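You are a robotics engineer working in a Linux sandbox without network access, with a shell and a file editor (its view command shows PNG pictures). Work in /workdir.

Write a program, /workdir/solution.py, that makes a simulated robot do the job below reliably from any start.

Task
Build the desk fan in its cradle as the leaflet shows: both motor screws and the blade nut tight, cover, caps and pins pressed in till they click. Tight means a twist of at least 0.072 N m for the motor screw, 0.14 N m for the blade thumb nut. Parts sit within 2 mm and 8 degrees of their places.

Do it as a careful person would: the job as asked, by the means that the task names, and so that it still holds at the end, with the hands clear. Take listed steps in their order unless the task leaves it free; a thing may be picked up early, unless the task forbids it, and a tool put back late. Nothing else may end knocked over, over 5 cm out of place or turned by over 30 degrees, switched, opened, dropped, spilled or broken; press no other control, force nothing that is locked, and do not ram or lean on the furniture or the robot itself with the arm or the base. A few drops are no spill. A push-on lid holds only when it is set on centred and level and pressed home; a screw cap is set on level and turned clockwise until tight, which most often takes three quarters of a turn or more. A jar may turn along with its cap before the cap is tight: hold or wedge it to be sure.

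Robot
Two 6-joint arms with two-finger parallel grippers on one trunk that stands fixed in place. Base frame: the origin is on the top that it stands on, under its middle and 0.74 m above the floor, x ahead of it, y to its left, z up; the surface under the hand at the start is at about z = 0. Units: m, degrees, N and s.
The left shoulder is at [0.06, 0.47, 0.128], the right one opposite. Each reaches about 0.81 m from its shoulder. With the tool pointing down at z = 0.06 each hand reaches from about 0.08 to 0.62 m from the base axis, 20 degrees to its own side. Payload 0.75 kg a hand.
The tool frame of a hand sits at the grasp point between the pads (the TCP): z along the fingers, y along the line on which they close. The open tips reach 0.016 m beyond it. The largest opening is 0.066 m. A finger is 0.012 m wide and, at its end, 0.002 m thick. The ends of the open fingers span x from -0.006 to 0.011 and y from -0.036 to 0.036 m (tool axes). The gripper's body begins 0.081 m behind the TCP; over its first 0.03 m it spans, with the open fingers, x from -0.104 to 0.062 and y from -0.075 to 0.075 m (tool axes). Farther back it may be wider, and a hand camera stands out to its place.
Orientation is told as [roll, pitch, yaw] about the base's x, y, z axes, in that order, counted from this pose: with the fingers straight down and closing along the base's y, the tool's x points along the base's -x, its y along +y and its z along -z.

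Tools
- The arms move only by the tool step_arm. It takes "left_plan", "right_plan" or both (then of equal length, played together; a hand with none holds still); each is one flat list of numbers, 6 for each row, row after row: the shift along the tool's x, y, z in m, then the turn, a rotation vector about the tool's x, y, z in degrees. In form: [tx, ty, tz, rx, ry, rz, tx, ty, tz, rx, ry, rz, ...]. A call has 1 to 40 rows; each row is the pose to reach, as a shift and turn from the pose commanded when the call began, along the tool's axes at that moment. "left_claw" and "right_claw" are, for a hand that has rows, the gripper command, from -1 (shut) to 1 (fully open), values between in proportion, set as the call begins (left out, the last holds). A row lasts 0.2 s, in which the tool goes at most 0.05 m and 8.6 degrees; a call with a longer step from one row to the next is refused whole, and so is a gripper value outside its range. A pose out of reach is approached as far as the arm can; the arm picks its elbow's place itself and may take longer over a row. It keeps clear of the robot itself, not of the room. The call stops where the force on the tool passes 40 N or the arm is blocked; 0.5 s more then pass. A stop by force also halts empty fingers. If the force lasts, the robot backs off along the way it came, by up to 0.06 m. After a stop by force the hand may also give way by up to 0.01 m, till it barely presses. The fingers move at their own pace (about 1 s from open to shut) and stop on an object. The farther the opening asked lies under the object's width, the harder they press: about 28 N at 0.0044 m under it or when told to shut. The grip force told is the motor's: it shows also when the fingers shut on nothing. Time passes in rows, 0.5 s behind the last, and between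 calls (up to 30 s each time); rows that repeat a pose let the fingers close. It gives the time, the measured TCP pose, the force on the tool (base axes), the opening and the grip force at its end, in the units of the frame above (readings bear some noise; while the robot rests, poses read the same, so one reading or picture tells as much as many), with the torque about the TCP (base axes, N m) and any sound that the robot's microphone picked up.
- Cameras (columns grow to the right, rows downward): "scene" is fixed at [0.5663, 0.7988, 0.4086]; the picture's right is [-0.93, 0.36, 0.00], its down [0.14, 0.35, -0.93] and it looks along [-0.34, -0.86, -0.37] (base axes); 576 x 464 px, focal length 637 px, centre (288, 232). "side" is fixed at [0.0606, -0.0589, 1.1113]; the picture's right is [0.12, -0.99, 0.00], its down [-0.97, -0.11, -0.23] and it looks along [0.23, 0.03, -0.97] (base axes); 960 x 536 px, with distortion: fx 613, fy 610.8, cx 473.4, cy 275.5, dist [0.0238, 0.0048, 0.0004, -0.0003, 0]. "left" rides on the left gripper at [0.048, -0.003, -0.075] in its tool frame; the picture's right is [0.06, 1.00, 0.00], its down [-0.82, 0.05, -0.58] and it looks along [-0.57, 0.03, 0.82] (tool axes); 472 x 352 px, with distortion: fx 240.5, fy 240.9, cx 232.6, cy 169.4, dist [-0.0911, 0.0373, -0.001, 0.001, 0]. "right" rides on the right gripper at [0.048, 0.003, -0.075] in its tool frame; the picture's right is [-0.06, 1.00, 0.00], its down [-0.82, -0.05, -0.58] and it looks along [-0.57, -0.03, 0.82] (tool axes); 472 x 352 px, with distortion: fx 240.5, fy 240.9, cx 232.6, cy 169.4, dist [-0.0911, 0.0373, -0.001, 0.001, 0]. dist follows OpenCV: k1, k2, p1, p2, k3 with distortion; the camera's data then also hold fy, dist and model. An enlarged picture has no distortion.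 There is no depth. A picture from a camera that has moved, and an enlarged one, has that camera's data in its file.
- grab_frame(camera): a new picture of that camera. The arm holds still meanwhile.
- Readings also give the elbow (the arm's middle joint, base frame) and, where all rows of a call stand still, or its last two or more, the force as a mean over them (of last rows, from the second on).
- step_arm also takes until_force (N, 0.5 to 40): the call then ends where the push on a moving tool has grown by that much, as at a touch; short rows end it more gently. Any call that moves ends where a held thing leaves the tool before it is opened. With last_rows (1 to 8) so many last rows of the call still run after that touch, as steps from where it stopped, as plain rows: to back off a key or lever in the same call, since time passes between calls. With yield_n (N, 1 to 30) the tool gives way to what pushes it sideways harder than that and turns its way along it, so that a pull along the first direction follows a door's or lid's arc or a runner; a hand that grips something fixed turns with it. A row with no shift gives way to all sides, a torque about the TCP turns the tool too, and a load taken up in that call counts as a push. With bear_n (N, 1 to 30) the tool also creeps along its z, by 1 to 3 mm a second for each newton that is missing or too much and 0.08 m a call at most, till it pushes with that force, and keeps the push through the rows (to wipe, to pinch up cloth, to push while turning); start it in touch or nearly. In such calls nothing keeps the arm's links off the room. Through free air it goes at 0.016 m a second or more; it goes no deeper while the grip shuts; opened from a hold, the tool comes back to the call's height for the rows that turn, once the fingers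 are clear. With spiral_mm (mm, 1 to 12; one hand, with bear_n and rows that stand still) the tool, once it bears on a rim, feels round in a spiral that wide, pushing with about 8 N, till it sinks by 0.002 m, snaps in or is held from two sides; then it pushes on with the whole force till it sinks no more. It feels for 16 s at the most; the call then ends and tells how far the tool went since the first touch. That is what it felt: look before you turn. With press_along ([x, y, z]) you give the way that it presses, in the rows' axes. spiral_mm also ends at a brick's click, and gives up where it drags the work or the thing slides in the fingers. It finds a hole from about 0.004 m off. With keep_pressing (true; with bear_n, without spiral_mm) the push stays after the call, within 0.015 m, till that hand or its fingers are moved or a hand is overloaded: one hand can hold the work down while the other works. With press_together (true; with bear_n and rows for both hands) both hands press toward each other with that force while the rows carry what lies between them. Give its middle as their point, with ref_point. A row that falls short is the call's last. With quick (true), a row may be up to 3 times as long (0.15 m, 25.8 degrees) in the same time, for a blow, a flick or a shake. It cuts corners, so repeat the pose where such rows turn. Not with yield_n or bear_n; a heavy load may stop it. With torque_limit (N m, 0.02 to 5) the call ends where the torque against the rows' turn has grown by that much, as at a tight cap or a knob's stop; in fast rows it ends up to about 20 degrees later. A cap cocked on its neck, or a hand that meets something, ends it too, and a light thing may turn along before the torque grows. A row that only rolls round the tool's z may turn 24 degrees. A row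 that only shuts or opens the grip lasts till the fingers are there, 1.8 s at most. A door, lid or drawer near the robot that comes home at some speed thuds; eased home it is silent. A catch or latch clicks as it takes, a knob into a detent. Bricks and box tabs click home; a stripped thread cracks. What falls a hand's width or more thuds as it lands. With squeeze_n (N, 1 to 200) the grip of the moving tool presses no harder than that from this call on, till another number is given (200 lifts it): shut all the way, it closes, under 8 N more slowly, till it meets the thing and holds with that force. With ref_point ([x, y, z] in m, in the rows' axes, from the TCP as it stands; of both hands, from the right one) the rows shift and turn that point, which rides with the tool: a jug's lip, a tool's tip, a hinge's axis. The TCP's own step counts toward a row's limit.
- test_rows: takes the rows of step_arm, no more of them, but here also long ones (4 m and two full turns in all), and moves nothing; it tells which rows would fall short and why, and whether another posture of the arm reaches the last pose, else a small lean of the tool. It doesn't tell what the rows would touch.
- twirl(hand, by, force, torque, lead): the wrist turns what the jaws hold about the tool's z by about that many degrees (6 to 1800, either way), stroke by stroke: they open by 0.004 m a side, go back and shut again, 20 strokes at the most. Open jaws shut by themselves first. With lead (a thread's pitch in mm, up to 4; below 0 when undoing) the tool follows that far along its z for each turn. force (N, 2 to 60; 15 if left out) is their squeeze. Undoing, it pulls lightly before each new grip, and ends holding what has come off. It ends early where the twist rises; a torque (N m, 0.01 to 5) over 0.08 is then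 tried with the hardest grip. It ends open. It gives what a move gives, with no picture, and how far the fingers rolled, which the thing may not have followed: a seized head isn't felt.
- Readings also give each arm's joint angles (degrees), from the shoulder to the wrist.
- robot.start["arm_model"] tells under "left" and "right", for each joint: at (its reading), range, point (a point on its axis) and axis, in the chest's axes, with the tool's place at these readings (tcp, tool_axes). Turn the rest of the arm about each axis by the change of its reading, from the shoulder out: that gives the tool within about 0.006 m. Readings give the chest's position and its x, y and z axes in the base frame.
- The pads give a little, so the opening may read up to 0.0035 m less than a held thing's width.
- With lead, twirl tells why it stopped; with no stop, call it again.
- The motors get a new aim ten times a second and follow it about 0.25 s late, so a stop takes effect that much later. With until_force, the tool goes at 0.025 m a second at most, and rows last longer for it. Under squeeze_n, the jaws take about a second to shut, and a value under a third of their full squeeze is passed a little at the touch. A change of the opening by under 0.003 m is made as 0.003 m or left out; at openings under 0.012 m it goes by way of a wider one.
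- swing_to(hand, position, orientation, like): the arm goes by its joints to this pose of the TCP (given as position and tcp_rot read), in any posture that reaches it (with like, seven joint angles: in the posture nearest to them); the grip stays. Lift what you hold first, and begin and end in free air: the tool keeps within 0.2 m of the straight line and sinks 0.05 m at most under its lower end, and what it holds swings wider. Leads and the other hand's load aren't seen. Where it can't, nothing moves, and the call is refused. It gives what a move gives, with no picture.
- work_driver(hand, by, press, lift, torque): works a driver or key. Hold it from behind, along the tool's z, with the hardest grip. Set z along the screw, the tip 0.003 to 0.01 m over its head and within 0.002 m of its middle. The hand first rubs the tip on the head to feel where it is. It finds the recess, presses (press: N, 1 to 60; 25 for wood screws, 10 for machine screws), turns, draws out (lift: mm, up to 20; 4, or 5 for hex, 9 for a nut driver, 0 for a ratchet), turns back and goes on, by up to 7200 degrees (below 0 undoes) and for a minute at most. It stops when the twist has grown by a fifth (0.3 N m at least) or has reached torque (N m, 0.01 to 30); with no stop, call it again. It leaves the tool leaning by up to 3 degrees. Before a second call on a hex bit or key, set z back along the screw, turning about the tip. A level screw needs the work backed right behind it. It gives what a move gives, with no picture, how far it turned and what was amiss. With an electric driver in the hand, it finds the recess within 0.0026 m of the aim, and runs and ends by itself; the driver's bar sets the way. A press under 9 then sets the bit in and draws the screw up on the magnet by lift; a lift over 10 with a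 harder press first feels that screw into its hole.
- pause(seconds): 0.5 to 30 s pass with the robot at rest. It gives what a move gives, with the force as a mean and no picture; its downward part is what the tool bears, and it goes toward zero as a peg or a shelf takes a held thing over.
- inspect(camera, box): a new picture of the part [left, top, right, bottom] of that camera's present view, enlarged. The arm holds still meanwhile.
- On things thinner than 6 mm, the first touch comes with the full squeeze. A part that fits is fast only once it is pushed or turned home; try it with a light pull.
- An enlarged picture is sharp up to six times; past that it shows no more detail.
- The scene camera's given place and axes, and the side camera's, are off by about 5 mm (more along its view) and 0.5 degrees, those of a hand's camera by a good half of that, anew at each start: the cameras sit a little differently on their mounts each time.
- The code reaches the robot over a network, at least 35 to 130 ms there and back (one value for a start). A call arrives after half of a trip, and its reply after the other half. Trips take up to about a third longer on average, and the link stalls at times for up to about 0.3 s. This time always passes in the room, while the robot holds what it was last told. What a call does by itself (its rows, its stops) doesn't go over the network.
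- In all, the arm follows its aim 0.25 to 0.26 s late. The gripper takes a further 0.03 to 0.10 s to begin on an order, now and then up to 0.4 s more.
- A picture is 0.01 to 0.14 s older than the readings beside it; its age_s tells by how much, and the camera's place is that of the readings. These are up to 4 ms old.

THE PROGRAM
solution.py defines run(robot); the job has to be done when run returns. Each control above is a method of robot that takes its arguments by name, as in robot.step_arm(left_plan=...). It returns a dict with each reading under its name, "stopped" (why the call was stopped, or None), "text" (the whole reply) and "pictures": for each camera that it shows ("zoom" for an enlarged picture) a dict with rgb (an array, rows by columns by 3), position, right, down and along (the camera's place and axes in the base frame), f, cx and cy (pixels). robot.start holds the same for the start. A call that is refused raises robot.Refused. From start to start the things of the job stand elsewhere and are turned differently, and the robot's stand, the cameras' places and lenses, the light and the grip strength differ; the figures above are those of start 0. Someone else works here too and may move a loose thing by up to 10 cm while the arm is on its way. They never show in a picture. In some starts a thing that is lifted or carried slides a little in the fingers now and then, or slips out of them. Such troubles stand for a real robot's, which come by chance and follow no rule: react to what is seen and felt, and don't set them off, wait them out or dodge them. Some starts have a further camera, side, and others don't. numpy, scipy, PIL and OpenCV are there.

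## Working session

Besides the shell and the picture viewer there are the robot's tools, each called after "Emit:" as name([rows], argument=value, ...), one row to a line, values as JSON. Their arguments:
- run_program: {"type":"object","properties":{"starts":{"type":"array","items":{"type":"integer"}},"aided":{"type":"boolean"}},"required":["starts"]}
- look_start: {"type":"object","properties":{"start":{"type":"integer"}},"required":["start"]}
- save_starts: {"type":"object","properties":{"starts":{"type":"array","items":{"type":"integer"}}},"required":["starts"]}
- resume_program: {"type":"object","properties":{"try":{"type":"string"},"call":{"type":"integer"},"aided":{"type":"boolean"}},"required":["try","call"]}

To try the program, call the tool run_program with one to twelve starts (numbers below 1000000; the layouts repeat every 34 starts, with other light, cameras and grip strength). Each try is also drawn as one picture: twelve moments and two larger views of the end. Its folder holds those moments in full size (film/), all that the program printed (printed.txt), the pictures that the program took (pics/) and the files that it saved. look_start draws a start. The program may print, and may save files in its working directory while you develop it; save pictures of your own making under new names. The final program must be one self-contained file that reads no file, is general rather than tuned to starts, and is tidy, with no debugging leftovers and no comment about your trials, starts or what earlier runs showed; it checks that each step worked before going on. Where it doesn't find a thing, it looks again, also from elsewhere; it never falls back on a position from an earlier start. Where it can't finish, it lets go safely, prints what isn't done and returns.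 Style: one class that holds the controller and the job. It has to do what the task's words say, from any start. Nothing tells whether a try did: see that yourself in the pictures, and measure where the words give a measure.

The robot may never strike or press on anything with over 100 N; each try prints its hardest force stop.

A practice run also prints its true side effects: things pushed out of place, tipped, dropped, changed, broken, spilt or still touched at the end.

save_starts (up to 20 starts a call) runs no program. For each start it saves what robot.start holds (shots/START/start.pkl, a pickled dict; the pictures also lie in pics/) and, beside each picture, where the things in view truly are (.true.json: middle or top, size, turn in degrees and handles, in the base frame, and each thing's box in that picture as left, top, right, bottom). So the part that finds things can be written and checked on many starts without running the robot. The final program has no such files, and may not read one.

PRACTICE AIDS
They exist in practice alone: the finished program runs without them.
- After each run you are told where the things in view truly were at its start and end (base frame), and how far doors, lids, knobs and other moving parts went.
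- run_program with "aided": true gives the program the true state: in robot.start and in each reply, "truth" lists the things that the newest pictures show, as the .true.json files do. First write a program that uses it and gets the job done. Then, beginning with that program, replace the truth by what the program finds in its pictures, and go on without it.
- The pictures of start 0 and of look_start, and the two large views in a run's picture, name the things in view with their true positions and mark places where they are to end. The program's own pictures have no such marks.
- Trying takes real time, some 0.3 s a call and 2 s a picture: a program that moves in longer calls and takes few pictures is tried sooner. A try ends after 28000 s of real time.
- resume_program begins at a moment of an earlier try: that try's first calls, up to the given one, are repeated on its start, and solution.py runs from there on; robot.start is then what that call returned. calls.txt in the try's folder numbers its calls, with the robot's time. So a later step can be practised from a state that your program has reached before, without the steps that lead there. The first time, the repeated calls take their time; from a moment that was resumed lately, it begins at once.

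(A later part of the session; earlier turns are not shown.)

```bash
pkill -f "while true" ; ps aux | grep -c "free" ; cd /workdir; ls; wc -l src/*.py; ls runs | tail -12
```

```text
3
ck
data
dev
exp
pics
runs
shots
solution.py
src
start0
v
   142 src/00_head.py
    70 src/10_models.py
   145 src/12_parts.py
    50 src/15_tables.py
   307 src/20_robot.py
   179 src/30_vision.py
   108 src/40_look.py
    66 src/42_survey.py
   115 src/44_detect.py
   201 src/50_things.py
   114 src/54_plan.py
   200 src/55_handle.py
   258 src/60_job.py
  1955 total
060_start5
061_start5
062_start5
063_start10
063_start21
063_start7
064_start0
064_start12
064_start18
064_start2
064_start21
064_start23
```

```bash
cd /workdir; cat src/00_head.py src/20_robot.py
```

```text
"""Builds the desk fan in its cradle, in the order of the leaflet.

The arms' readings are too rough for the fits, so every grasp and every
insertion is steered by the hand cameras: edge models of the parts are fitted
to enlarged pictures, which gives the pose of the target and of the held part
relative to the fingers.

Poses are 4 x 4 matrices in metres. Part drawings are in millimetres.
"""
import contextlib
import itertools
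from types import SimpleNamespace

import cv2
import numpy as np
from scipy.spatial.transform import Rotation

MM, DEG = 1e-3, np.pi / 180
UNITS = np.array([MM, MM, MM, DEG, DEG, DEG])
DOWN = np.diag([-1.0, 1.0, -1.0, 1.0])


# ---------------------------------------------------------------- geometry

def shift(x=0.0, y=0.0, z=0.0):
    pose = np.eye(4)
    pose[:3, 3] = x, y, z
    return pose


def turn(x=0.0, y=0.0, z=0.0):
    """The turn by a rotation vector in degrees."""
    return motion(np.radians([0, 0, 0, x, y, z]))


def motion(step):
    """The pose of a shift (m) and a rotation vector (rad)."""
    pose = shift(*step[:3])
    pose[:3, :3] = cv2.Rodrigues(np.array(step[3:], float))[0]
    return pose


def step_of(pose):
    return np.r_[pose[:3, 3], Rotation.from_matrix(pose[:3, :3]).as_rotvec()]


def inverse(pose):
    back = np.eye(4)
    back[:3, :3] = pose[:3, :3].T
    back[:3, 3] = -pose[:3, :3].T @ pose[:3, 3]
    return back


def apply(pose, points):
    return np.asarray(points) @ pose[:3, :3].T + pose[:3, 3]


def norm(vectors):
    return np.linalg.norm(vectors, axis=-1)


def unit(vectors):
    return vectors / np.maximum(norm(vectors), 1e-12)[..., None]


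def heading(pose):
    return np.degrees(np.arctan2(pose[1, 0], pose[0, 0]))


def tilt(pose):
    return np.degrees(np.arccos(np.clip(pose[2, 2], -1, 1)))


def lying(x, y, yaw=0.0, z=0.0):
    return shift(x, y, z) @ turn(z=yaw)


def lie(height, lean):
    """The pose of a pin with its middle that high (mm) and its axis tilted that far."""
    return shift(z=height * MM) @ turn(y=lean) @ shift(z=-16 * MM)


def belly_down(pose):
    """The pose spun about its z till its x points as far up as it can."""
    return pose @ turn(z=np.degrees(np.arctan2(pose[2, 1], pose[2, 0])))


def raised(pose, height):
    return shift(z=height) @ pose


def blend(start, end, share):
    return start @ motion(step_of(inverse(start) @ end) * share)


def hinge(axis, angles):
    poses = np.tile(np.eye(4), np.shape(angles) + (1, 1))
    a, b = (axis + 1) % 3, (axis + 2) % 3
    poses[..., a, a] = poses[..., b, b] = np.cos(angles)
    poses[..., b, a], poses[..., a, b] = np.sin(angles), -np.sin(angles)
    return poses


# -------------------------------------------------------------------- arms
# Joint angles are in radians and count the same way round for both arms.

AXES, CRANK = (2, 1, 1, 0, 1, 0), 0.05955
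LINKS = (shift(), shift(), shift(CRANK, 0, 0.3) @ turn(y=-90), shift(0.3), shift(), shift())
FLANGE = shift(0.1997) @ turn(y=90)
LOWEST = np.radians([-150, -60, 20, -150, 14, -166])
HIGHEST = np.radians([150, 66, 165, 150, 120, 166])


def chain(base, angles):
    """The frames of the six joints and of the tool, for one or many postures."""
    frames, frame = [], base
    for link, axis, angle in zip(LINKS, AXES, np.moveaxis(np.asarray(angles), -1, 0)):
        frame = frame @ link @ hinge(axis, angle)
        frames.append(frame)
    return np.stack(frames + [frame @ FLANGE], -3)


def jacobian(frames, point):
    axes = frames[np.arange(6), :3, AXES]
    return np.r_[np.cross(axes, point - frames[:6, :3, 3]).T, axes.T]


def posture(base, pose):
    """The joint angles that reach the tool pose, or None."""
    wrist = inverse(base) @ pose @ inverse(FLANGE)
    (x, y, z), upper = wrist[:3, 3], np.hypot(CRANK, 0.3)
    cosine = (x * x + y * y + z * z - upper ** 2 - 0.09) / (0.6 * upper)
    if abs(cosine) > 1:
        return None
    bend, crank, waist = np.arccos(cosine), np.arctan2(CRANK, 0.3), np.arctan2(y, x)
    lift = np.arctan2(np.hypot(x, y), z) - np.arctan2(0.3 * np.sin(bend), upper + 0.3 * cosine)
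    rest = hinge(1, np.pi / 2 - lift - bend) @ hinge(2, -waist) @ wrist
    angles = np.array([waist, lift - crank, bend + crank, np.arctan2(rest[1, 0], -rest[2, 0]),
                       np.arccos(np.clip(rest[0, 0], -1, 1)), np.arctan2(rest[0, 1], rest[0, 2])])
    return angles if (angles > LOWEST).all() and (angles < HIGHEST).all() else None



class FanBuilder:
    def __init__(self, robot):
        self.robot, self.reply = robot, robot.start
        self.random = np.random.default_rng(0)
        self.blocks = {name: np.array(blocks, float) for name, blocks in BENCH.items()}
        self.left, self.right = self.arms = [self.new_arm("left", 1), self.new_arm("right", -1)]
        self.things, self.heard, self.shaft = [], [], None
        self.add_thing(DRIVER, shift(-0.0045, 0.424, 0.006))
        self.note(robot.start)
        self.note_stands()

    def new_arm(self, name, side):
        lens = self.reply["pictures"][name]
        arm = SimpleNamespace(name=name, side=side, stand=shift(0.06, side * 0.47, 0.128), load=None,
                              signs=np.array([-side, 1, 1, -side, 1, -side]), aim=self.told_pose(name),
                              lag=np.array([PLAY, -PLAY]), way=np.zeros(6, int), errors=np.zeros(18), sights=[],
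                              size=np.array(lens["rgb"].shape[1::-1]), lens=lens,
                              parked=PARKED * (side, 1, 1, 1, 1, 1), adrift=False)
        arm.told_mount = inverse(arm.aim) @ self.told_camera(lens)
        arm.base, arm.zeros, arm.mount = self.geometry(arm, arm.errors)
        return arm

    # -------------------------------------------------------------- readings

    def told_pose(self, name):
        pose = shift(*self.reply[name + "_position"])
        pose[:3, :3] = Rotation.from_euler("xyz", self.reply[name + "_tcp_rot"], degrees=True).as_matrix()
        return pose @ DOWN

    @staticmethod
    def told_camera(shot):
        pose = shift(*shot["position"])
        pose[:3, :3] = Rotation.from_matrix(np.c_[shot["right"], shot["down"], shot["along"]]).as_matrix()
        return pose

    @staticmethod
    def geometry(arm, errors):
        """The shoulder's pose in the cradle's frame, the joint zeros and the camera's mount."""
        return shift(-0.293, 0.02) @ arm.stand @ motion(errors[:6]), errors[6:12], arm.told_mount @ motion(errors[12:])

    def told_angles(self, arm, pose):
        """The read joint angles, sharpened by a read tool pose."""
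        angles = np.radians(np.delete(self.reply[arm.name + "_joint angles"], 2)) * arm.signs
        frames = chain(arm.stand, angles)
        miss = np.r_[pose[:3, 3] - frames[6, :3, 3], step_of(pose @ inverse(frames[6]))[3:]]
        weight = np.array([20, 20, 20, 3, 3, 3])
        rows = np.r_[jacobian(frames, pose[:3, 3]) * weight[:, None], np.eye(6)]
        return angles + np.linalg.lstsq(rows, np.r_[miss * weight, np.zeros(6)], rcond=None)[0]

    def note(self, reply):
        self.reply = reply
        self.heard.append(reply.get("heard") or "")
        for arm in self.arms:
            arm.read = self.told_angles(arm, self.told_pose(arm.name))
            arm.width = reply[arm.name + "_width"]
        return reply

    def note_stands(self):
        middle = (self.left.base[:2, 3] + self.right.base[:2, 3]) / 2 / MM
        self.blocks["pole"] = np.array([(middle[0] - 60, middle[1], 0, 58, 58, 58, 40),
                                        (middle[0] - 70, middle[1], 0, 40, 30, 10, 2000)])
        for arm in self.arms:
            x, y = arm.base[:2, 3] / MM
            self.blocks[arm.name + " base"] = np.array([(x, y, 0, 104, 104, 90, 25), (x, y, 0, 72, 72, 72, 160),
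                                                        (x - 140, y, 0, 60, 50, 0, 90)])

    @staticmethod
    def angles(arm):
        return arm.read + arm.zeros

    def tool(self, arm):
        """Where the tool truly is, in the cradle's frame."""
        return chain(arm.base, self.angles(arm))[6]

    def other(self, arm):
        return self.right if arm is self.left else self.left

    # ------------------------------------------------------------ clearances

    def balls(self, arm, angles, width, load):
        """Centres (posture, ball) and radii of the arm's body, then its fingers, then its load."""
        fingers = np.vstack([(FINGER * MM + (0, width / 2, 0, 0)) * (1, side, 1, 1) for side in (1, -1)])
        balls = [BODY[:, 1:] * MM, fingers]
        if load is not None:
            balls.append(np.c_[apply(load.pose, load.part.balls[:, :3]), load.part.balls[:, 3]])
        balls = np.vstack(balls)
        owners = np.r_[BODY[:, 0], np.full(len(balls) - len(BODY), 6)].astype(int)
        frames = chain(arm.base, np.atleast_2d(angles))[:, owners]
        return np.einsum("nbij,bj->nbi", frames[..., :3, :3], balls[:, :3]) + frames[..., :3, 3], balls[:, 3]

    def gaps(self, centres, ignore=(), blocks=None):
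        """The distance from each point to the nearest block."""
        if blocks is None:
            blocks = np.vstack([blocks for name, blocks in self.blocks.items() if name not in ignore])
        x, y, yaw, length, width, corner, top = (blocks * (MM, MM, DEG, MM, MM, MM, MM)).T
        dx, dy = centres[..., :1] - x, centres[..., 1:2] - y
        u = np.abs(dx * np.cos(yaw) + dy * np.sin(yaw)) - length + corner
        v = np.abs(dy * np.cos(yaw) - dx * np.sin(yaw)) - width + corner
        beside = np.hypot(np.maximum(u, 0), np.maximum(v, 0)) + np.minimum(np.maximum(u, v), 0) - corner
        above = centres[..., 2:] - top
        inside = np.minimum(np.maximum(beside, above), 0)
        return (np.hypot(np.maximum(beside, 0), np.maximum(above, 0)) + inside).min(-1)

    def clearance(self, arm, angles, width=None, load=None, touching=None, alone=False):
        """For each posture the least gaps of the arm's body and of its fingers with their load.

        touching: the blocks that fingers and load may touch, as they then may the table.
        """
        width = arm.width if width is None else width
        centres, radii = self.balls(arm, angles, width, load)
        count = len(BODY)
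        body = np.minimum(self.gaps(centres[:, :count]), centres[:, :count, 2])
        tips = self.gaps(centres[:, count:], touching or ())
        gaps = np.c_[body, np.minimum(tips, centres[:, count:, 2]) if touching is None else tips] - radii
        hand, upper = slice(11, None), slice(0, 3)
        own = norm(centres[:, hand, None] - centres[:, None, upper]) - radii[hand, None] - radii[upper]
        gaps[:, hand] = np.minimum(gaps[:, hand], own.min(2))
        if norm(centres[:, count, :2] - arm.base[:2, 3]).min() < 0.25:
            told = self.balls(arm, angles - arm.zeros, width, None)[0][:, hand] - (*arm.base[:2, 3], 0)
            barred = (self.gaps(told, blocks=KEEP_OUT) - radii[hand][:told.shape[1]]).min(1)
            gaps[:, 1] = np.minimum(gaps[:, 1], barred)
        if not alone:
            mate = self.other(arm)
            others, sizes = self.balls(mate, self.angles(mate), mate.width, mate.load)
            near = norm(others[0, :, None] - centres[:, 13]).min(1) < 0.5
            if near.any():
                apart = norm(centres[:, :, None] - others[0, near]) - sizes[near] - radii[:, None]
                gaps = np.minimum(gaps, apart.min(2) - 8 * MM)
        gaps[:, 0] = 1
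        return gaps[:, :count].min(1), gaps[:, count:].min(1)

    def room(self, arm, angles, **options):
        return np.minimum(*self.clearance(arm, angles, load=arm.load, **options))

    # ---------------------------------------------------------------- moving

    @staticmethod
    def spread_out(arm, corners, stride):
        """Postures along the joint-space path, at most a stride (m, or 3 rad per m) apart."""
        path = [corners[0]]
        for start, end in zip(corners, corners[1:]):
            tools = chain(arm.base, np.linspace(start, end, 9))[:, 6]
            turns = norm(np.diff(tools[:, :3, :3], axis=0).reshape(8, 9)) / np.sqrt(2)
            longest = max(norm(np.diff(tools[:, :3, 3], axis=0)).max(), turns.max() / 3, np.abs(end - start).max() / 32)
            path += list(np.linspace(start, end, int(8 * longest / stride) + 2)[1:])

    def route(self, arm, goal, margin=18 * MM):
        """The corners of a free joint-space path to the goal."""
        start = self.angles(arm)
        ends = self.room(arm, [start, goal])

        def free(corners):
            path = self.spread_out(arm, corners, 0.02)
            away = [np.abs(path - end).max(1) * 0.08 for end in (start, goal)]
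            needed = np.minimum(margin, np.minimum(ends[0] + away[0], ends[1] + away[1]) - 2 * MM)
            return (self.room(arm, path) > needed).all()

        def lifted(angles, height):
            higher = posture(arm.base, raised(chain(arm.base, angles)[6], height))
            return angles - (0, height * 2, 0, 0, 0, 0) if higher is None else higher

        if free([start, goal]):
            return [start, goal]
        hubs = np.array([lifted(end, height) for end in (start, goal) for height in (0.04, 0.1, 0.18)])
        centres = np.vstack([hubs, hubs[[1, 4]].mean(0), start, goal, arm.parked])
        outward, inward, tried = [], [], set()
        for spread in (0.1, 0.15, 0.2, 0.3, 0.4, 0.5, 0.6):
            hubs = hubs[self.room(arm, hubs) > min(margin, ends.min() + 5 * MM)]
            outward += [tuple(hub) for hub in hubs if free([start, hub])]
            inward += [tuple(hub) for hub in hubs if free([hub, goal])]
            ways = [np.array([start, *pair, goal]) for pair in set(itertools.product(outward, inward)) - tried]
            for way in sorted(ways, key=lambda way: norm(np.diff(way, axis=0)).sum())[:40]:
                tried.add((tuple(way[1]), tuple(way[2])))
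                if free(way[1:3]):
                    return way
            hubs = np.clip(self.random.normal(np.tile(centres, (3, 1)), spread), LOWEST, HIGHEST)
        raise Trouble(f"no free way for the {arm.name} arm")

    def step(self, arm, rows, **options):
        try:
            stopped = self.note(self.robot.step_arm(**{arm.name + "_plan": rows}, **options))["stopped"]
        except self.robot.Refused as refusal:
            raise Trouble(f"a move was refused: {refusal}") from refusal
        if stopped:
            for each in self.arms:
                each.aim, each.adrift = self.told_pose(each.name), True
            raise Trouble(stopped)

    def anchor(self, arm):
        """Makes the robot's aim known again after a stop, by a swing to where the arm is."""
        orientation = Rotation.from_matrix((arm.aim @ DOWN)[:3, :3]).as_euler("xyz", degrees=True)
        with contextlib.suppress(self.robot.Refused):
            reply = self.robot.swing_to(hand=arm.name, position=arm.aim[:3, 3].tolist(), orientation=orientation.tolist(),
                                        like=list(self.reply[arm.name + "_joint angles"]))
            arm.adrift = bool(self.note(reply)["stopped"])

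    def send(self, arm, poses, **options):
        """Commands the poses, given as the robot reads them, one to a row."""
        if arm.adrift:
            self.anchor(arm)
        while poses:
            rows = [step_of(inverse(arm.aim) @ pose) / (1, 1, 1, DEG, DEG, DEG) for pose in poses[:40]]
            rows = list(itertools.takewhile(lambda row: norm(row[3:]) < 165, rows))
            self.step(arm, np.ravel(rows).tolist(), **options)
            arm.aim, poses = poses[len(rows) - 1], poses[len(rows):]

    def aim_at(self, arm, aims, **options):
        """Commands the joint angles, given as the robot reads them."""
        poses = [arm.aim]
        for pose in chain(arm.stand, aims)[:, 6]:
            step = step_of(inverse(poses[-1]) @ pose)
            count = int(max(norm(step[:3]) / 0.049, norm(step[3:]) / (8.5 * DEG))) + 1
            poses += [blend(poses[-1], pose, (i + 1) / count) for i in range(count)]
        self.send(arm, poses[1:], **options)

    def drive(self, arm, path, push=0.0, rest=0, learn=True, **options):
        """Runs through the postures, each joint aimed ahead by what friction holds it back."""
        aims, before = [], self.angles(arm)
        for angles in path:
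            change = angles - before
            arm.way = np.where(np.abs(change) > 0.08 * DEG, change > 0, arm.way).astype(int)
            aims.append(angles - arm.zeros - arm.lag[arm.way, range(6)])
            before = np.where(np.abs(change) > 0.08 * DEG, angles, before)
        aims[-1] = aims[-1] + push
        self.aim_at(arm, aims + aims[-1:] * rest, **options)
        if learn:
            miss = np.clip(self.angles(arm) - path[-1], -1.2 * DEG, 1.2 * DEG)
            arm.lag[arm.way, range(6)] += 0.55 * miss
            arm.lag[1 - arm.way, range(6)] += 0.25 * miss
            middle, play = arm.lag.mean(0), np.clip((arm.lag[0] - arm.lag[1]) / 2, 0.5 * PLAY, 1.6 * PLAY)
            arm.lag = np.array([middle + play, middle - play])

    def travel(self, arm, pose, rest=1):
        """Takes the tool to the pose through free air."""
        goal = pose if np.ndim(pose) == 1 else posture(arm.base, pose)
        if goal is None:
            raise Trouble(f"out of the {arm.name} arm's reach")
        path = self.spread_out(arm, self.route(arm, goal), 0.04)
        ease = [path[-1] + (path[-2] - path[-1]) * 0.25] if len(path) > 2 else []
        self.drive(arm, [*path[1:-1], *ease, goal], rest=rest)

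    def line(self, arm, pose, stride):
        start = self.tool(arm)
        step = step_of(inverse(start) @ pose)
        count = int(max(norm(step[:3]), norm(step[3:]) / 4) / stride) + 1
        path = [posture(arm.base, blend(start, pose, (i + 1) / count)) for i in range(count)]
        if path[-1] is None:
            raise Trouble(f"out of the {arm.name} arm's reach")
        return [angles for angles in path if angles is not None]

    def glide(self, arm, pose, stride=0.012, **options):
        """Takes the tool straight to the pose."""
        self.drive(arm, self.line(arm, pose, stride), **options)

    def settle(self, arm, pose, within=0.5, point=FINGER_ENDS, height=1.2, tries=10):
        """Nudges the arm till a point of the tool is that near (mm) to its place, sideways and in height."""
        lag = arm.lag.copy()
        for attempt in range(tries + 1):
            miss = (apply(self.tool(arm), point) - apply(pose, point)) / MM
            if attempt > 2 and norm(miss) > 6:
                arm.lag = lag
                raise Trouble(f"something holds the {arm.name} arm back")
            if norm(miss[:2]) < within and abs(miss[2]) < height or attempt == tries:
                return norm(miss[:2])
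            self.glide(arm, pose, rest=1)

    def roll(self, arm, angle, stride=23, rest=0, sink=0.0, **options):
        """Turns the last joint alone, clockwise as seen from behind; returns how far it trails (degrees)."""
        shares = np.linspace(0, 1, int(abs(angle) / stride) + 2)[1:].tolist() + [1] * rest
        self.send(arm, [arm.aim @ turn(z=angle * share) @ shift(z=sink * share) for share in shares], **options)
        return np.degrees(self.told_angles(arm, arm.aim)[5] - arm.read[5])

    def set_claw(self, arm, width):
        self.step(arm, [0.0] * 6, **{arm.name + "_claw": float(np.clip(width / 0.033 - 1, -1, 1))})

    def park(self, arm):
        if np.abs(self.angles(arm) - arm.parked).max() > 4 * DEG:
            self.travel(arm, arm.parked, rest=0)

    def pushing(self, arm, point, force):
        """The joint offsets that make the arm push down at a point with that force."""
        return -force * jacobian(chain(arm.base, self.angles(arm)), point)[2] / STIFFNESS

    def relax(self, arm):
        """Aims the arm at where it is, so that it pushes no more."""
        self.drive(arm, [self.angles(arm)], push=arm.lag[arm.way, range(6)] - arm.lag.mean(0), rest=1, learn=False)

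    def press(self, arm, goal, point, forces, rest=3):
        """Pushes down with each force in turn, keeping the tool plumb with the goal; yields after each.

        point: where it pushes, in the tool's frame. What it yields is how far (mm) that is above its goal.
        """
        def height():
            return apply(self.tool(arm), point)[2] - apply(goal, point)[2]

        trim = np.zeros(6)
        for force in forces:
            plumb = posture(arm.base, raised(goal, height()))
            if plumb is None:
                raise Trouble(f"out of the {arm.name} arm's reach")
            trim = np.clip(trim + 0.7 * (plumb - self.angles(arm)), -1.5 * DEG, 1.5 * DEG)
            push = self.pushing(arm, apply(goal, point), force)
            friction = arm.lag.mean(0) + np.array([0, -1, -1, 0, 0, 0]) * np.sign(push) * PLAY
            self.aim_at(arm, [plumb - arm.zeros - friction + push + trim] * (1 + rest))
            yield height() / MM
```

```bash
cd /workdir; cat src/10_models.py src/12_parts.py src/15_tables.py
```

```text
# ------------------------------------------------------------ part drawings
# A tint is the mix of red, green and blue in which a face stands out from
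# what lies beyond its edge.

LIGHT, DARK = (0.3, 0.4, 0.3), (-0.3, -0.4, -0.3)
GREEN, ORANGE, TEAL = (-1, 1, 0), (0.7, -0.35, -0.35), (-1, 0.5, 0.5)
BRASS, ROSY, BLUE = (0.7, 0.3, -1), (1, 0, 0), (-0.7, -0.3, 1)
ANY = (0, 0, 0)


def disc(r, x=0.0, y=0.0):
    a = np.linspace(0, 2 * np.pi, 72, endpoint=False)
    return np.c_[x + r * np.cos(a), y + r * np.sin(a)]


def oblong(x0, x1, y0, y1, r=0.0):
    x0, x1, y0, y1 = min(x0, x1), max(x0, x1), min(y0, y1), max(y0, y1)
    arcs = np.split(disc(r), 4)
    corners = [(x1 - r, y1 - r), (x0 + r, y1 - r), (x0 + r, y0 + r), (x1 - r, y0 + r)]
    return np.vstack([np.vstack([arcs[i], arcs[(i + 1) % 4][:1]]) + c for i, c in enumerate(corners)])


def drawing(step, faces=(), tubes=(), lines=(), floor=0.0):
    """An edge model with a relief map that tells what the part hides.

    faces: (height, tint, outline, holes...), seen from above; no tint, no edges.
    tubes: (start, end, start radius, end radius, tint), seen by their outlines.
    lines: (tint, points...), with the face on their left.
    floor: the height under which the faces hide nothing.
    """
    lines = list(lines)
    for z, tint, outline, *holes in faces:
        if tint is not None:
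            lines += [rim(tint, z, loop) for loop in [outline] + [hole[::-1] for hole in holes]]
    points, tangents, tints = [np.zeros((0, 3))], [np.zeros((0, 3))], []
    for tint, *path in lines:
        path = np.array(path, float)
        run = np.r_[0, np.cumsum(norm(np.diff(path, axis=0)))]
        count = max(int(round(run[-1] / step)), 2)
        at = (np.arange(count) + 0.5) * run[-1] / count
        piece = np.searchsorted(run, at) - 1
        along = unit(path[piece + 1] - path[piece])
        points.append(path[piece] + along * (at - run[piece])[:, None])
        tangents.append(along)
        tints += [tint] * count
    relief = np.full((800, 800), -np.inf, np.float32)
    for z, _, *loops in sorted(faces, key=lambda face: face[0]):
        mask = np.zeros(relief.shape, np.uint8)
        cv2.fillPoly(mask, [np.round((loop * 2 + 400) * 16).astype(np.int32) for loop in loops], 1, shift=4)
        relief[cv2.erode(mask, np.ones((3, 3), np.uint8)) > 0] = z * MM
    tubes = [(np.array(a) * MM, np.array(b) * MM, ra * MM, rb * MM, tint) for a, b, ra, rb, tint in tubes]
    points = np.vstack(points) * MM
    return SimpleNamespace(points=points, tangents=np.vstack(tangents), tints=np.array(tints, float).reshape(-1, 3),
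                           tubes=tubes, relief=relief, step=step * MM, floor=floor * MM,
                           top=max(float(relief.max()), 0.0), doubt=0.3 * MM / np.ptp(points, axis=0).max(),
                           middle=np.array([0, 0, (points[:, 2].min() + points[:, 2].max()) / 2]))


def post(r, z0, z1, tint, x=0.0, y=0.0):
    return (x, y, z0), (x, y, z1), r, r, tint


def rim(tint, z, loop):
    return (tint, *np.c_[np.vstack([loop, loop[:1]]), np.full(len(loop) + 1, z)])


def round_about(points, count):
    """Copies of the points, turned evenly about z."""
    points = np.array(points, float)
    return [points @ turn(z=360 * i / count)[:points.shape[1], :points.shape[1]].T for i in range(count)]


CORNERS = list(itertools.product((1, -1), repeat=2))


def cradle_drawing():
    faces, tubes, lines = [(8, LIGHT, oblong(-79.5, 79.5, -111.5, 111.5)), (5.8, LIGHT, oblong(116.9, 149.2, -118, 118))], [], []
    for a, b in CORNERS:
        bracket = np.array([(77.65, 68.4), (77.65, 106.8), (40.4, 106.8), (40.4, 99.95), (70.8, 99.95), (70.8, 68.4)]) * (a, b)
        faces += [(8, DARK, bracket[::a * b]), (17, None, bracket)]
        lines.append((DARK, *np.c_[bracket[:3], [24.2] * 3][::a * b]))
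    for y in range(-100, 101, 40):
        faces += [(30, None, disc(6.8, 133.05, y)), (5.8, DARK, disc(6.8, 133.05, y))]
        tubes.append(post(6.8, 5.8, 30, DARK, 133.05, y))
    return drawing(2.5, faces, tubes, lines)


def housing_drawing():
    shell = oblong(-70, 70, -99, 99, 6)
    faces = [(46, LIGHT, shell, oblong(-66.8, 66.8, -37.8, 95.7, 1), oblong(-66.8, 66.8, -95.7, -41, 1)),
             (0.9, GREEN, shell), (39, None, oblong(-69, 69, -98, -39)),
             (38.2, LIGHT, disc(66.6, 0, 29), disc(64.15, 0, 29)), (15.1, LIGHT, disc(17.3, 0, 29), disc(15, 0, 29))]
    faces += [(46, LIGHT, disc(7.5, 58 * a, 29 + 58 * b), disc(3.5, 58 * a, 29 + 58 * b)) for a, b in CORNERS]
    faces += [(22.2, LIGHT, disc(6.1, x, 29), disc(2.8, x, 29)) for x in (26, -26)]
    return drawing(1.5, faces)


def motor_drawing():
    ear = disc(7.2, 26)[np.r_[-22:23]]
    faces = [(24.3, ANY, disc(13.2)), (24.3, None, disc(14)), (27.1, BRASS, disc(5.9)), (46, None, disc(3)), (0, DARK, disc(14))]
    lines = []
    for s in (1, -1):
        faces.append((21.4, None, s * np.vstack([(10, -9.1), (20, -7.1), ear, (20, 7.1), (10, 9.1)]), disc(3.3, 26 * s)))
        lines += [(LIGHT, *np.c_[s * ear, [21.4] * len(ear)]), rim(LIGHT, 21.4, disc(3.3, 26 * s)[::-1]),
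                  (LIGHT, (12 * s, -9.1 * s, 21.4), (20 * s, -7.1 * s, 21.4)),
                  (LIGHT, (20 * s, 7.1 * s, 21.4), (12 * s, 9.1 * s, 21.4))]
    return drawing(1, faces, [post(3, 29, 44, ANY)], lines)


def screw_drawing():
    return drawing(0.5, (), [post(4.5, 12.9, 16, ANY), post(2.5, 1, 12.9, ANY)],
                   [rim(ANY, 17, disc(3.7)), rim(ANY, 16, disc(4.5)), rim(ANY, 12.9, disc(4.5))])


def rotor_drawing():
    blade = [(27, -17, 1.6), (49.2, -22.2, 1.6), (59.2, -14.7, 1.6), (59.9, 11.9, 10), (51.2, 16.9, 10), (13, 0.6, 10)]
    lines = [(LIGHT, *edge) for edge in round_about(blade, 5) + round_about(np.c_[disc(13)[1:11], [10] * 10], 5)]
    faces = [(6, None, face) for face in round_about([(13, -4), (56, 0), (59.9, 11.9), (51.2, 16.9), (13, 0.6)], 5)]
    return drawing(1.5, faces + [(10, None, disc(13))], (), lines + [rim(LIGHT, 10, disc(3)[::-1])])


def nut_drawing():
    a = np.linspace(0, 2 * np.pi, 120, endpoint=False)
    lobes = (12.4 + 0.58 * np.cos(10 * a))[:, None] * np.c_[np.cos(a), np.sin(a)]
    return drawing(1, [(14, ORANGE, lobes), (2.5, ORANGE, lobes)], [post(12.8, 2.5, 14, ORANGE)])


def battery_drawing():
    return drawing(1.5, [(18, ROSY, oblong(-20.1, 20.1, -8.2, 8.2)), (17.5, None, oblong(-32.5, 32.5, -9.2, 9.2))],
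                   [((-30, y, 9), (30, y, 9), 9.2, 9.2, TEAL) for y in (9.2, -9.2)])


def board_drawing():
    faces = [(1.6, GREEN, oblong(-22, 22, -17, 17), disc(1.9, 16), disc(1.9, -16)), (11, (1, -0.5, 0.5), disc(8.2)), (28, None, disc(2.9))]
    return drawing(1, faces, [post(2.9, 12, 25, BRASS)], [rim(BRASS, 28, disc(1.6))])


def cover_drawing():
    shell = oblong(-70, 70, -28.5, 28.5, 6)
    return drawing(1.5, [(19, LIGHT, shell, disc(4.2, 38, -1.6)), (6, LIGHT, shell)])


def wheel_drawing():
    return drawing(1, [(13, ANY, disc(12.7)), (0, DARK, disc(13.9))], [post(13.9, 0, 12, DARK)])


def guard_drawing():
    shell = oblong(-70, 70, -70, 70, 6)
    return drawing(1.5, [(19, LIGHT, shell, disc(64.1), *[disc(4.4, 58.2 * a, 58.2 * b) for a, b in CORNERS]),
                         (6, LIGHT, shell), (19, None, disc(65)), (28.2, LIGHT, disc(20.1), disc(16.5))])


def pin_drawing():
    tubes = [post(6.45, 23.5, 30.5, ANY), post(2.7, 2.6, 23.5, ANY), ((0, 0, 0), (0, 0, 2.6), 1.4, 2.7, ANY)]
    return drawing(0.8, (), tubes, [rim(ANY, 32, disc(5.4)), rim(ANY, 23.5, disc(6.45)), rim(ANY, 0, disc(1.4))])


def hub_drawing():
    pale = (0, 0.3, 0.7)
    return drawing(1.2, [(9.2, ORANGE, disc(19.1)), (5.8, ORANGE, disc(19.1))], (),
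                   [rim(pale, 11, disc(11.4)), rim(pale, 11, disc(10.6)[::-1])])


def driver_drawing():
    """The electric driver, from the tip of its bit."""
    cross = np.vstack(round_about([(5.2, -1.3), (5.2, 1.3), (1.3, 1.3)], 4))
    pad = [(-21.2, y, z) for y, z in ((12.8, 126.3), (12.8, 189.8), (-12.8, 189.8), (-12.8, 126.3), (12.8, 126.3))]
    tubes = [post(5.5, 120, 214, BLUE, 15.5 * a, 15.5 * b) for a, b in CORNERS]
    tubes += [post(3.3, 26, 60, DARK), post(3, 13, 24, DARK), ((0, 0, 0), (0, 0, 8), 0.8, 2.4, DARK)]
    return drawing(2, [(219, None, oblong(-20.5, 20.5, -20.5, 20.5, 5.5))], tubes, [rim(LIGHT, 220, cross), (BLUE, *pad)], 116)


def part(name, model, blocks, fold, level, hold, width, spare=16, closings=None):
    """A kind of part, with its origin in the middle of its underside.

    blocks: the room it takes, as in BENCH. fold: how often it repeats in a full turn (0: round).
    level: the height of its plainest edges as it lies on the bench.
    hold: where the fingers' ends go; width: how wide it is there; spare: how much wider they open.
    closings: the turns about z of the line on which they close, from y.
    """
    balls = [np.c_[model.points, np.full(len(model.points), MM)][::max(len(model.points) // 70, 1)]]
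    balls += [np.linspace((*a, ra), (*b, rb), 4) for a, b, ra, rb, _ in model.tubes]
    balls = np.vstack(balls)
    return SimpleNamespace(name=name, model=model, blocks=np.array(blocks, float), balls=balls, fold=fold, level=level,
                           radius=(norm(balls[:, :2]) + balls[:, 3]).max(),
                           hold=np.array(hold) * MM, width=width * MM, spare=spare * MM,
                           closings=np.arange(0, 360, 15) if closings is None else closings)


def round_block(r, top):
    return 0, 0, 0, r, r, r, top


CRADLE = cradle_drawing()
LEAFLET = drawing(5, (), (), [(LIGHT, (85, 210, 152), (0, 210, 5), (0, -210, 5), (85, -210, 152))])
WHIRL = drawing(5, [(10, LIGHT, disc(61))])
ACROSS = (0, 180)
HOUSING = part("housing", housing_drawing(), [(0, 0, 0, 70, 99, 6, 46)], 1, 43, (0, 29, 6.5), 34.6,
               closings=(0, 180, 20, 160, 200, 340, 40, 140, 220, 320))
MOTOR = part("motor", motor_drawing(), [round_block(14, 27), (0, 0, 0, 33.2, 7.2, 7, 21.4), round_block(3, 46)], 2, 23,
             (0, 0, 14.5), 28, closings=(0, 180, 12, 168, 192, 348))
SCREW = part("motor screw", screw_drawing(), [round_block(4.5, 17)], 0, 4, (0, 0, 12.5), 9, 10)
BLADES = [(*apply(turn(z=yaw), (x, y, 0))[:2], yaw, length, width, 4, 10) for yaw in range(0, 360, 72)
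          for x, y, length, width in ((49, -2.5, 11, 19.5), (29, -4, 10, 13))]
ROTOR = part("rotor", rotor_drawing(), [round_block(20, 10), *BLADES], 5, 6, (0, 0, 6.6), 26, 6)
NUT = part("blade nut", nut_drawing(), [round_block(13, 14)], 10, 13, (0, 0, 4), 25.5, closings=np.arange(0, 360, 18))
BATTERY = part("battery", battery_drawing(), [(0, 0, 0, 33, 18.5, 6, 18)], 2, 13, (0, 0, 5.5), 37, closings=ACROSS)
BOARD = part("speed board", board_drawing(), [(0, 0, 0, 22, 17, 0, 3), round_block(8.2, 11), round_block(3, 28)], 2, 3,
             (0, 0, 4.5), 16.4, 12)
COVER = part("battery cover", cover_drawing(), [(0, 0, 0, 70, 28.5, 6, 19)], 1, 19, (0, 0, 9), 57, 9, ACROSS)
WHEEL = part("speed wheel cap", wheel_drawing(), [round_block(14, 13)], 0, 11, (0, 0, 4), 27.6)
GUARD = part("front guard", guard_drawing(), [(0, 0, 0, 70, 70, 6, 19), round_block(20, 28)], 4, 21, (0, 0, 21.5), 40)
PIN = part("push pin", pin_drawing(), [round_block(6.5, 32)], 0, 5, (0, 0, 27), 12.9, 10)
HUB = part("hub cap", hub_drawing(), [round_block(19.1, 11)], 0, 10, (0, 0, 4), 38.2)
DRIVER = part("electric driver", driver_drawing(), [(0, 0, 0, 21, 21, 5, 220)], 1, 220, (0, 0, 157), 42, 24)

# A finger as a wedge of half spaces (x, y from the pad outward, z | limit), a little oversize.
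FINGER_WEDGE = np.array([[1, 0, 0.39, 0.0158], [-1, 0, 0.39, 0.0100], [0, -1, -0.09, -0.0002],
                         [0, 1, 0.42, 0.0100], [0, 1, 0, 0.028], [1, 0, 0, 0.032], [0, 0, 1, 0.0172],
                         [0, 0, -1, 0.09]])
# The robot as balls (frame, x, y, z, radius in mm); a finger's y counts from its pad.
BODY = np.array([(1, 0, 0, z, 55) for z in (110, 180, 250, 300)] + [(2, 0, 0, 0, 55)]
                + [(2, x, 0, 0, 40) for x in range(60, 301, 48)] + [(6, 0, 0, z, 42) for z in (-160, -120)]
                + [(6, x, y, -86, 20) for x in (-8, 8) for y in range(-60, 61, 24)]
                + [(6, 51, 0, -74, 19), (6, 35, 0, -100, 22), (6, -55, 0, -135, 32)]
                + [(6, x, y, z, 22) for x, z in ((-98, -113), (-76, -116), (-92, -138)) for y in (-10, 10)], float)
FINGER = np.array([(x, 1 + 0.28 * back, 15 - back, 1 + 0.19 * back) for back in (0, 3, 7, 12, 19, 28, 40, 55)
                   for x in np.linspace(-1.9 - 0.21 * back, 6.9 + 0.12 * back, 3)])
# How far (degrees) friction lets each joint trail its aim.
PLAY = np.radians([0.1, 0.65, 0.3, 0.13, 0.15, 0.13])
STIFFNESS = np.array([80, 265, 227, 10, 37, 10])
FINGER_ENDS = np.array([3, 0, 16]) * MM
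PARKED = np.radians([-50, -18, 112, 0, 80, 0])
# How far (mm, degrees) an arm's stand, its joint zeros and its camera may be off.
DOUBT = np.r_[np.array([60, 60, 2, 0.5, 0.5, 1.2]) * UNITS, np.radians([0.01, 0.4, 0.4, 3, 2.5, 2.5]),
              np.array([3, 3, 3.5, 0.25, 0.25, 0.25]) * UNITS]

# The bench round the cradle as blocks: x, y, yaw, half length, half width, corner radius, top (mm).
BENCH = {
    "back wall": [(925, 0, 0, 500, 1500, 0, 2000)],
    "side wall": [(0, -1097, 0, 1500, 500, 0, 2000)],
    "leaflet": [(400, 0, 0, 250 - 25 * i, 270, 0, 45 * (i + 1)) for i in range(6)],
    "spares": [(360, 450, 0, 62, 150, 0, 55)],
    "stand": [(37.5, 423.5, 0, 98, 36, 0, 70), (78, 425, 0, 18, 18, 18, 205)],
    "plate": [(0, 0, 0, 79.5, 111.5, 0, 8)],
    "brackets": [(x * a, y * b, 0, dx, dy, 0, 24.2) for a in (1, -1) for b in (1, -1)
                 for x, y, dx, dy in ((74.2, 87.6, 3.5, 19.2), (59, 103.4, 18.6, 3.5))],
    "rack": [(133, 0, 0, 16, 118, 0, 6)] + [(133, y, 0, 7, 7, 7, 38 if y > 50 else 32) for y in range(-100, 101, 40)],
}
# Round its own base the robot refuses to take a hand into this block.
KEEP_OUT = np.array([(0, 0, 0, 100, 81, 49, 85)], float)
# How a pin may lie: the height of its middle (mm) and the tilt of its axis.
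PIN_LIES = (5, 80), (13, 80), (8, 97), (16, 180)
PIN_SLACK = 6, 6, 6, 14, 14, 0.01
RING = np.c_[disc(0.015)[::9], np.zeros(8)]
BENCH_TOP = SimpleNamespace(part=None, pose=shift())
AREA = (-330, 400), (-600, 520)
SPOTS = [(x, y) for i, y in enumerate((0.4, 0.23, 0.07, -0.1, -0.26, -0.4, -0.53))
         for x in (-0.23, -0.07, 0.11, 0.28)[::(-1) ** i]
         if not (x > 0.2 and abs(y) < 0.15 or x < 0 and y > 0.3 or x < -0.2 and y < -0.3)] + [(-0.18, -0.52)]


class Trouble(Exception):
    """A step didn't work out."""
```

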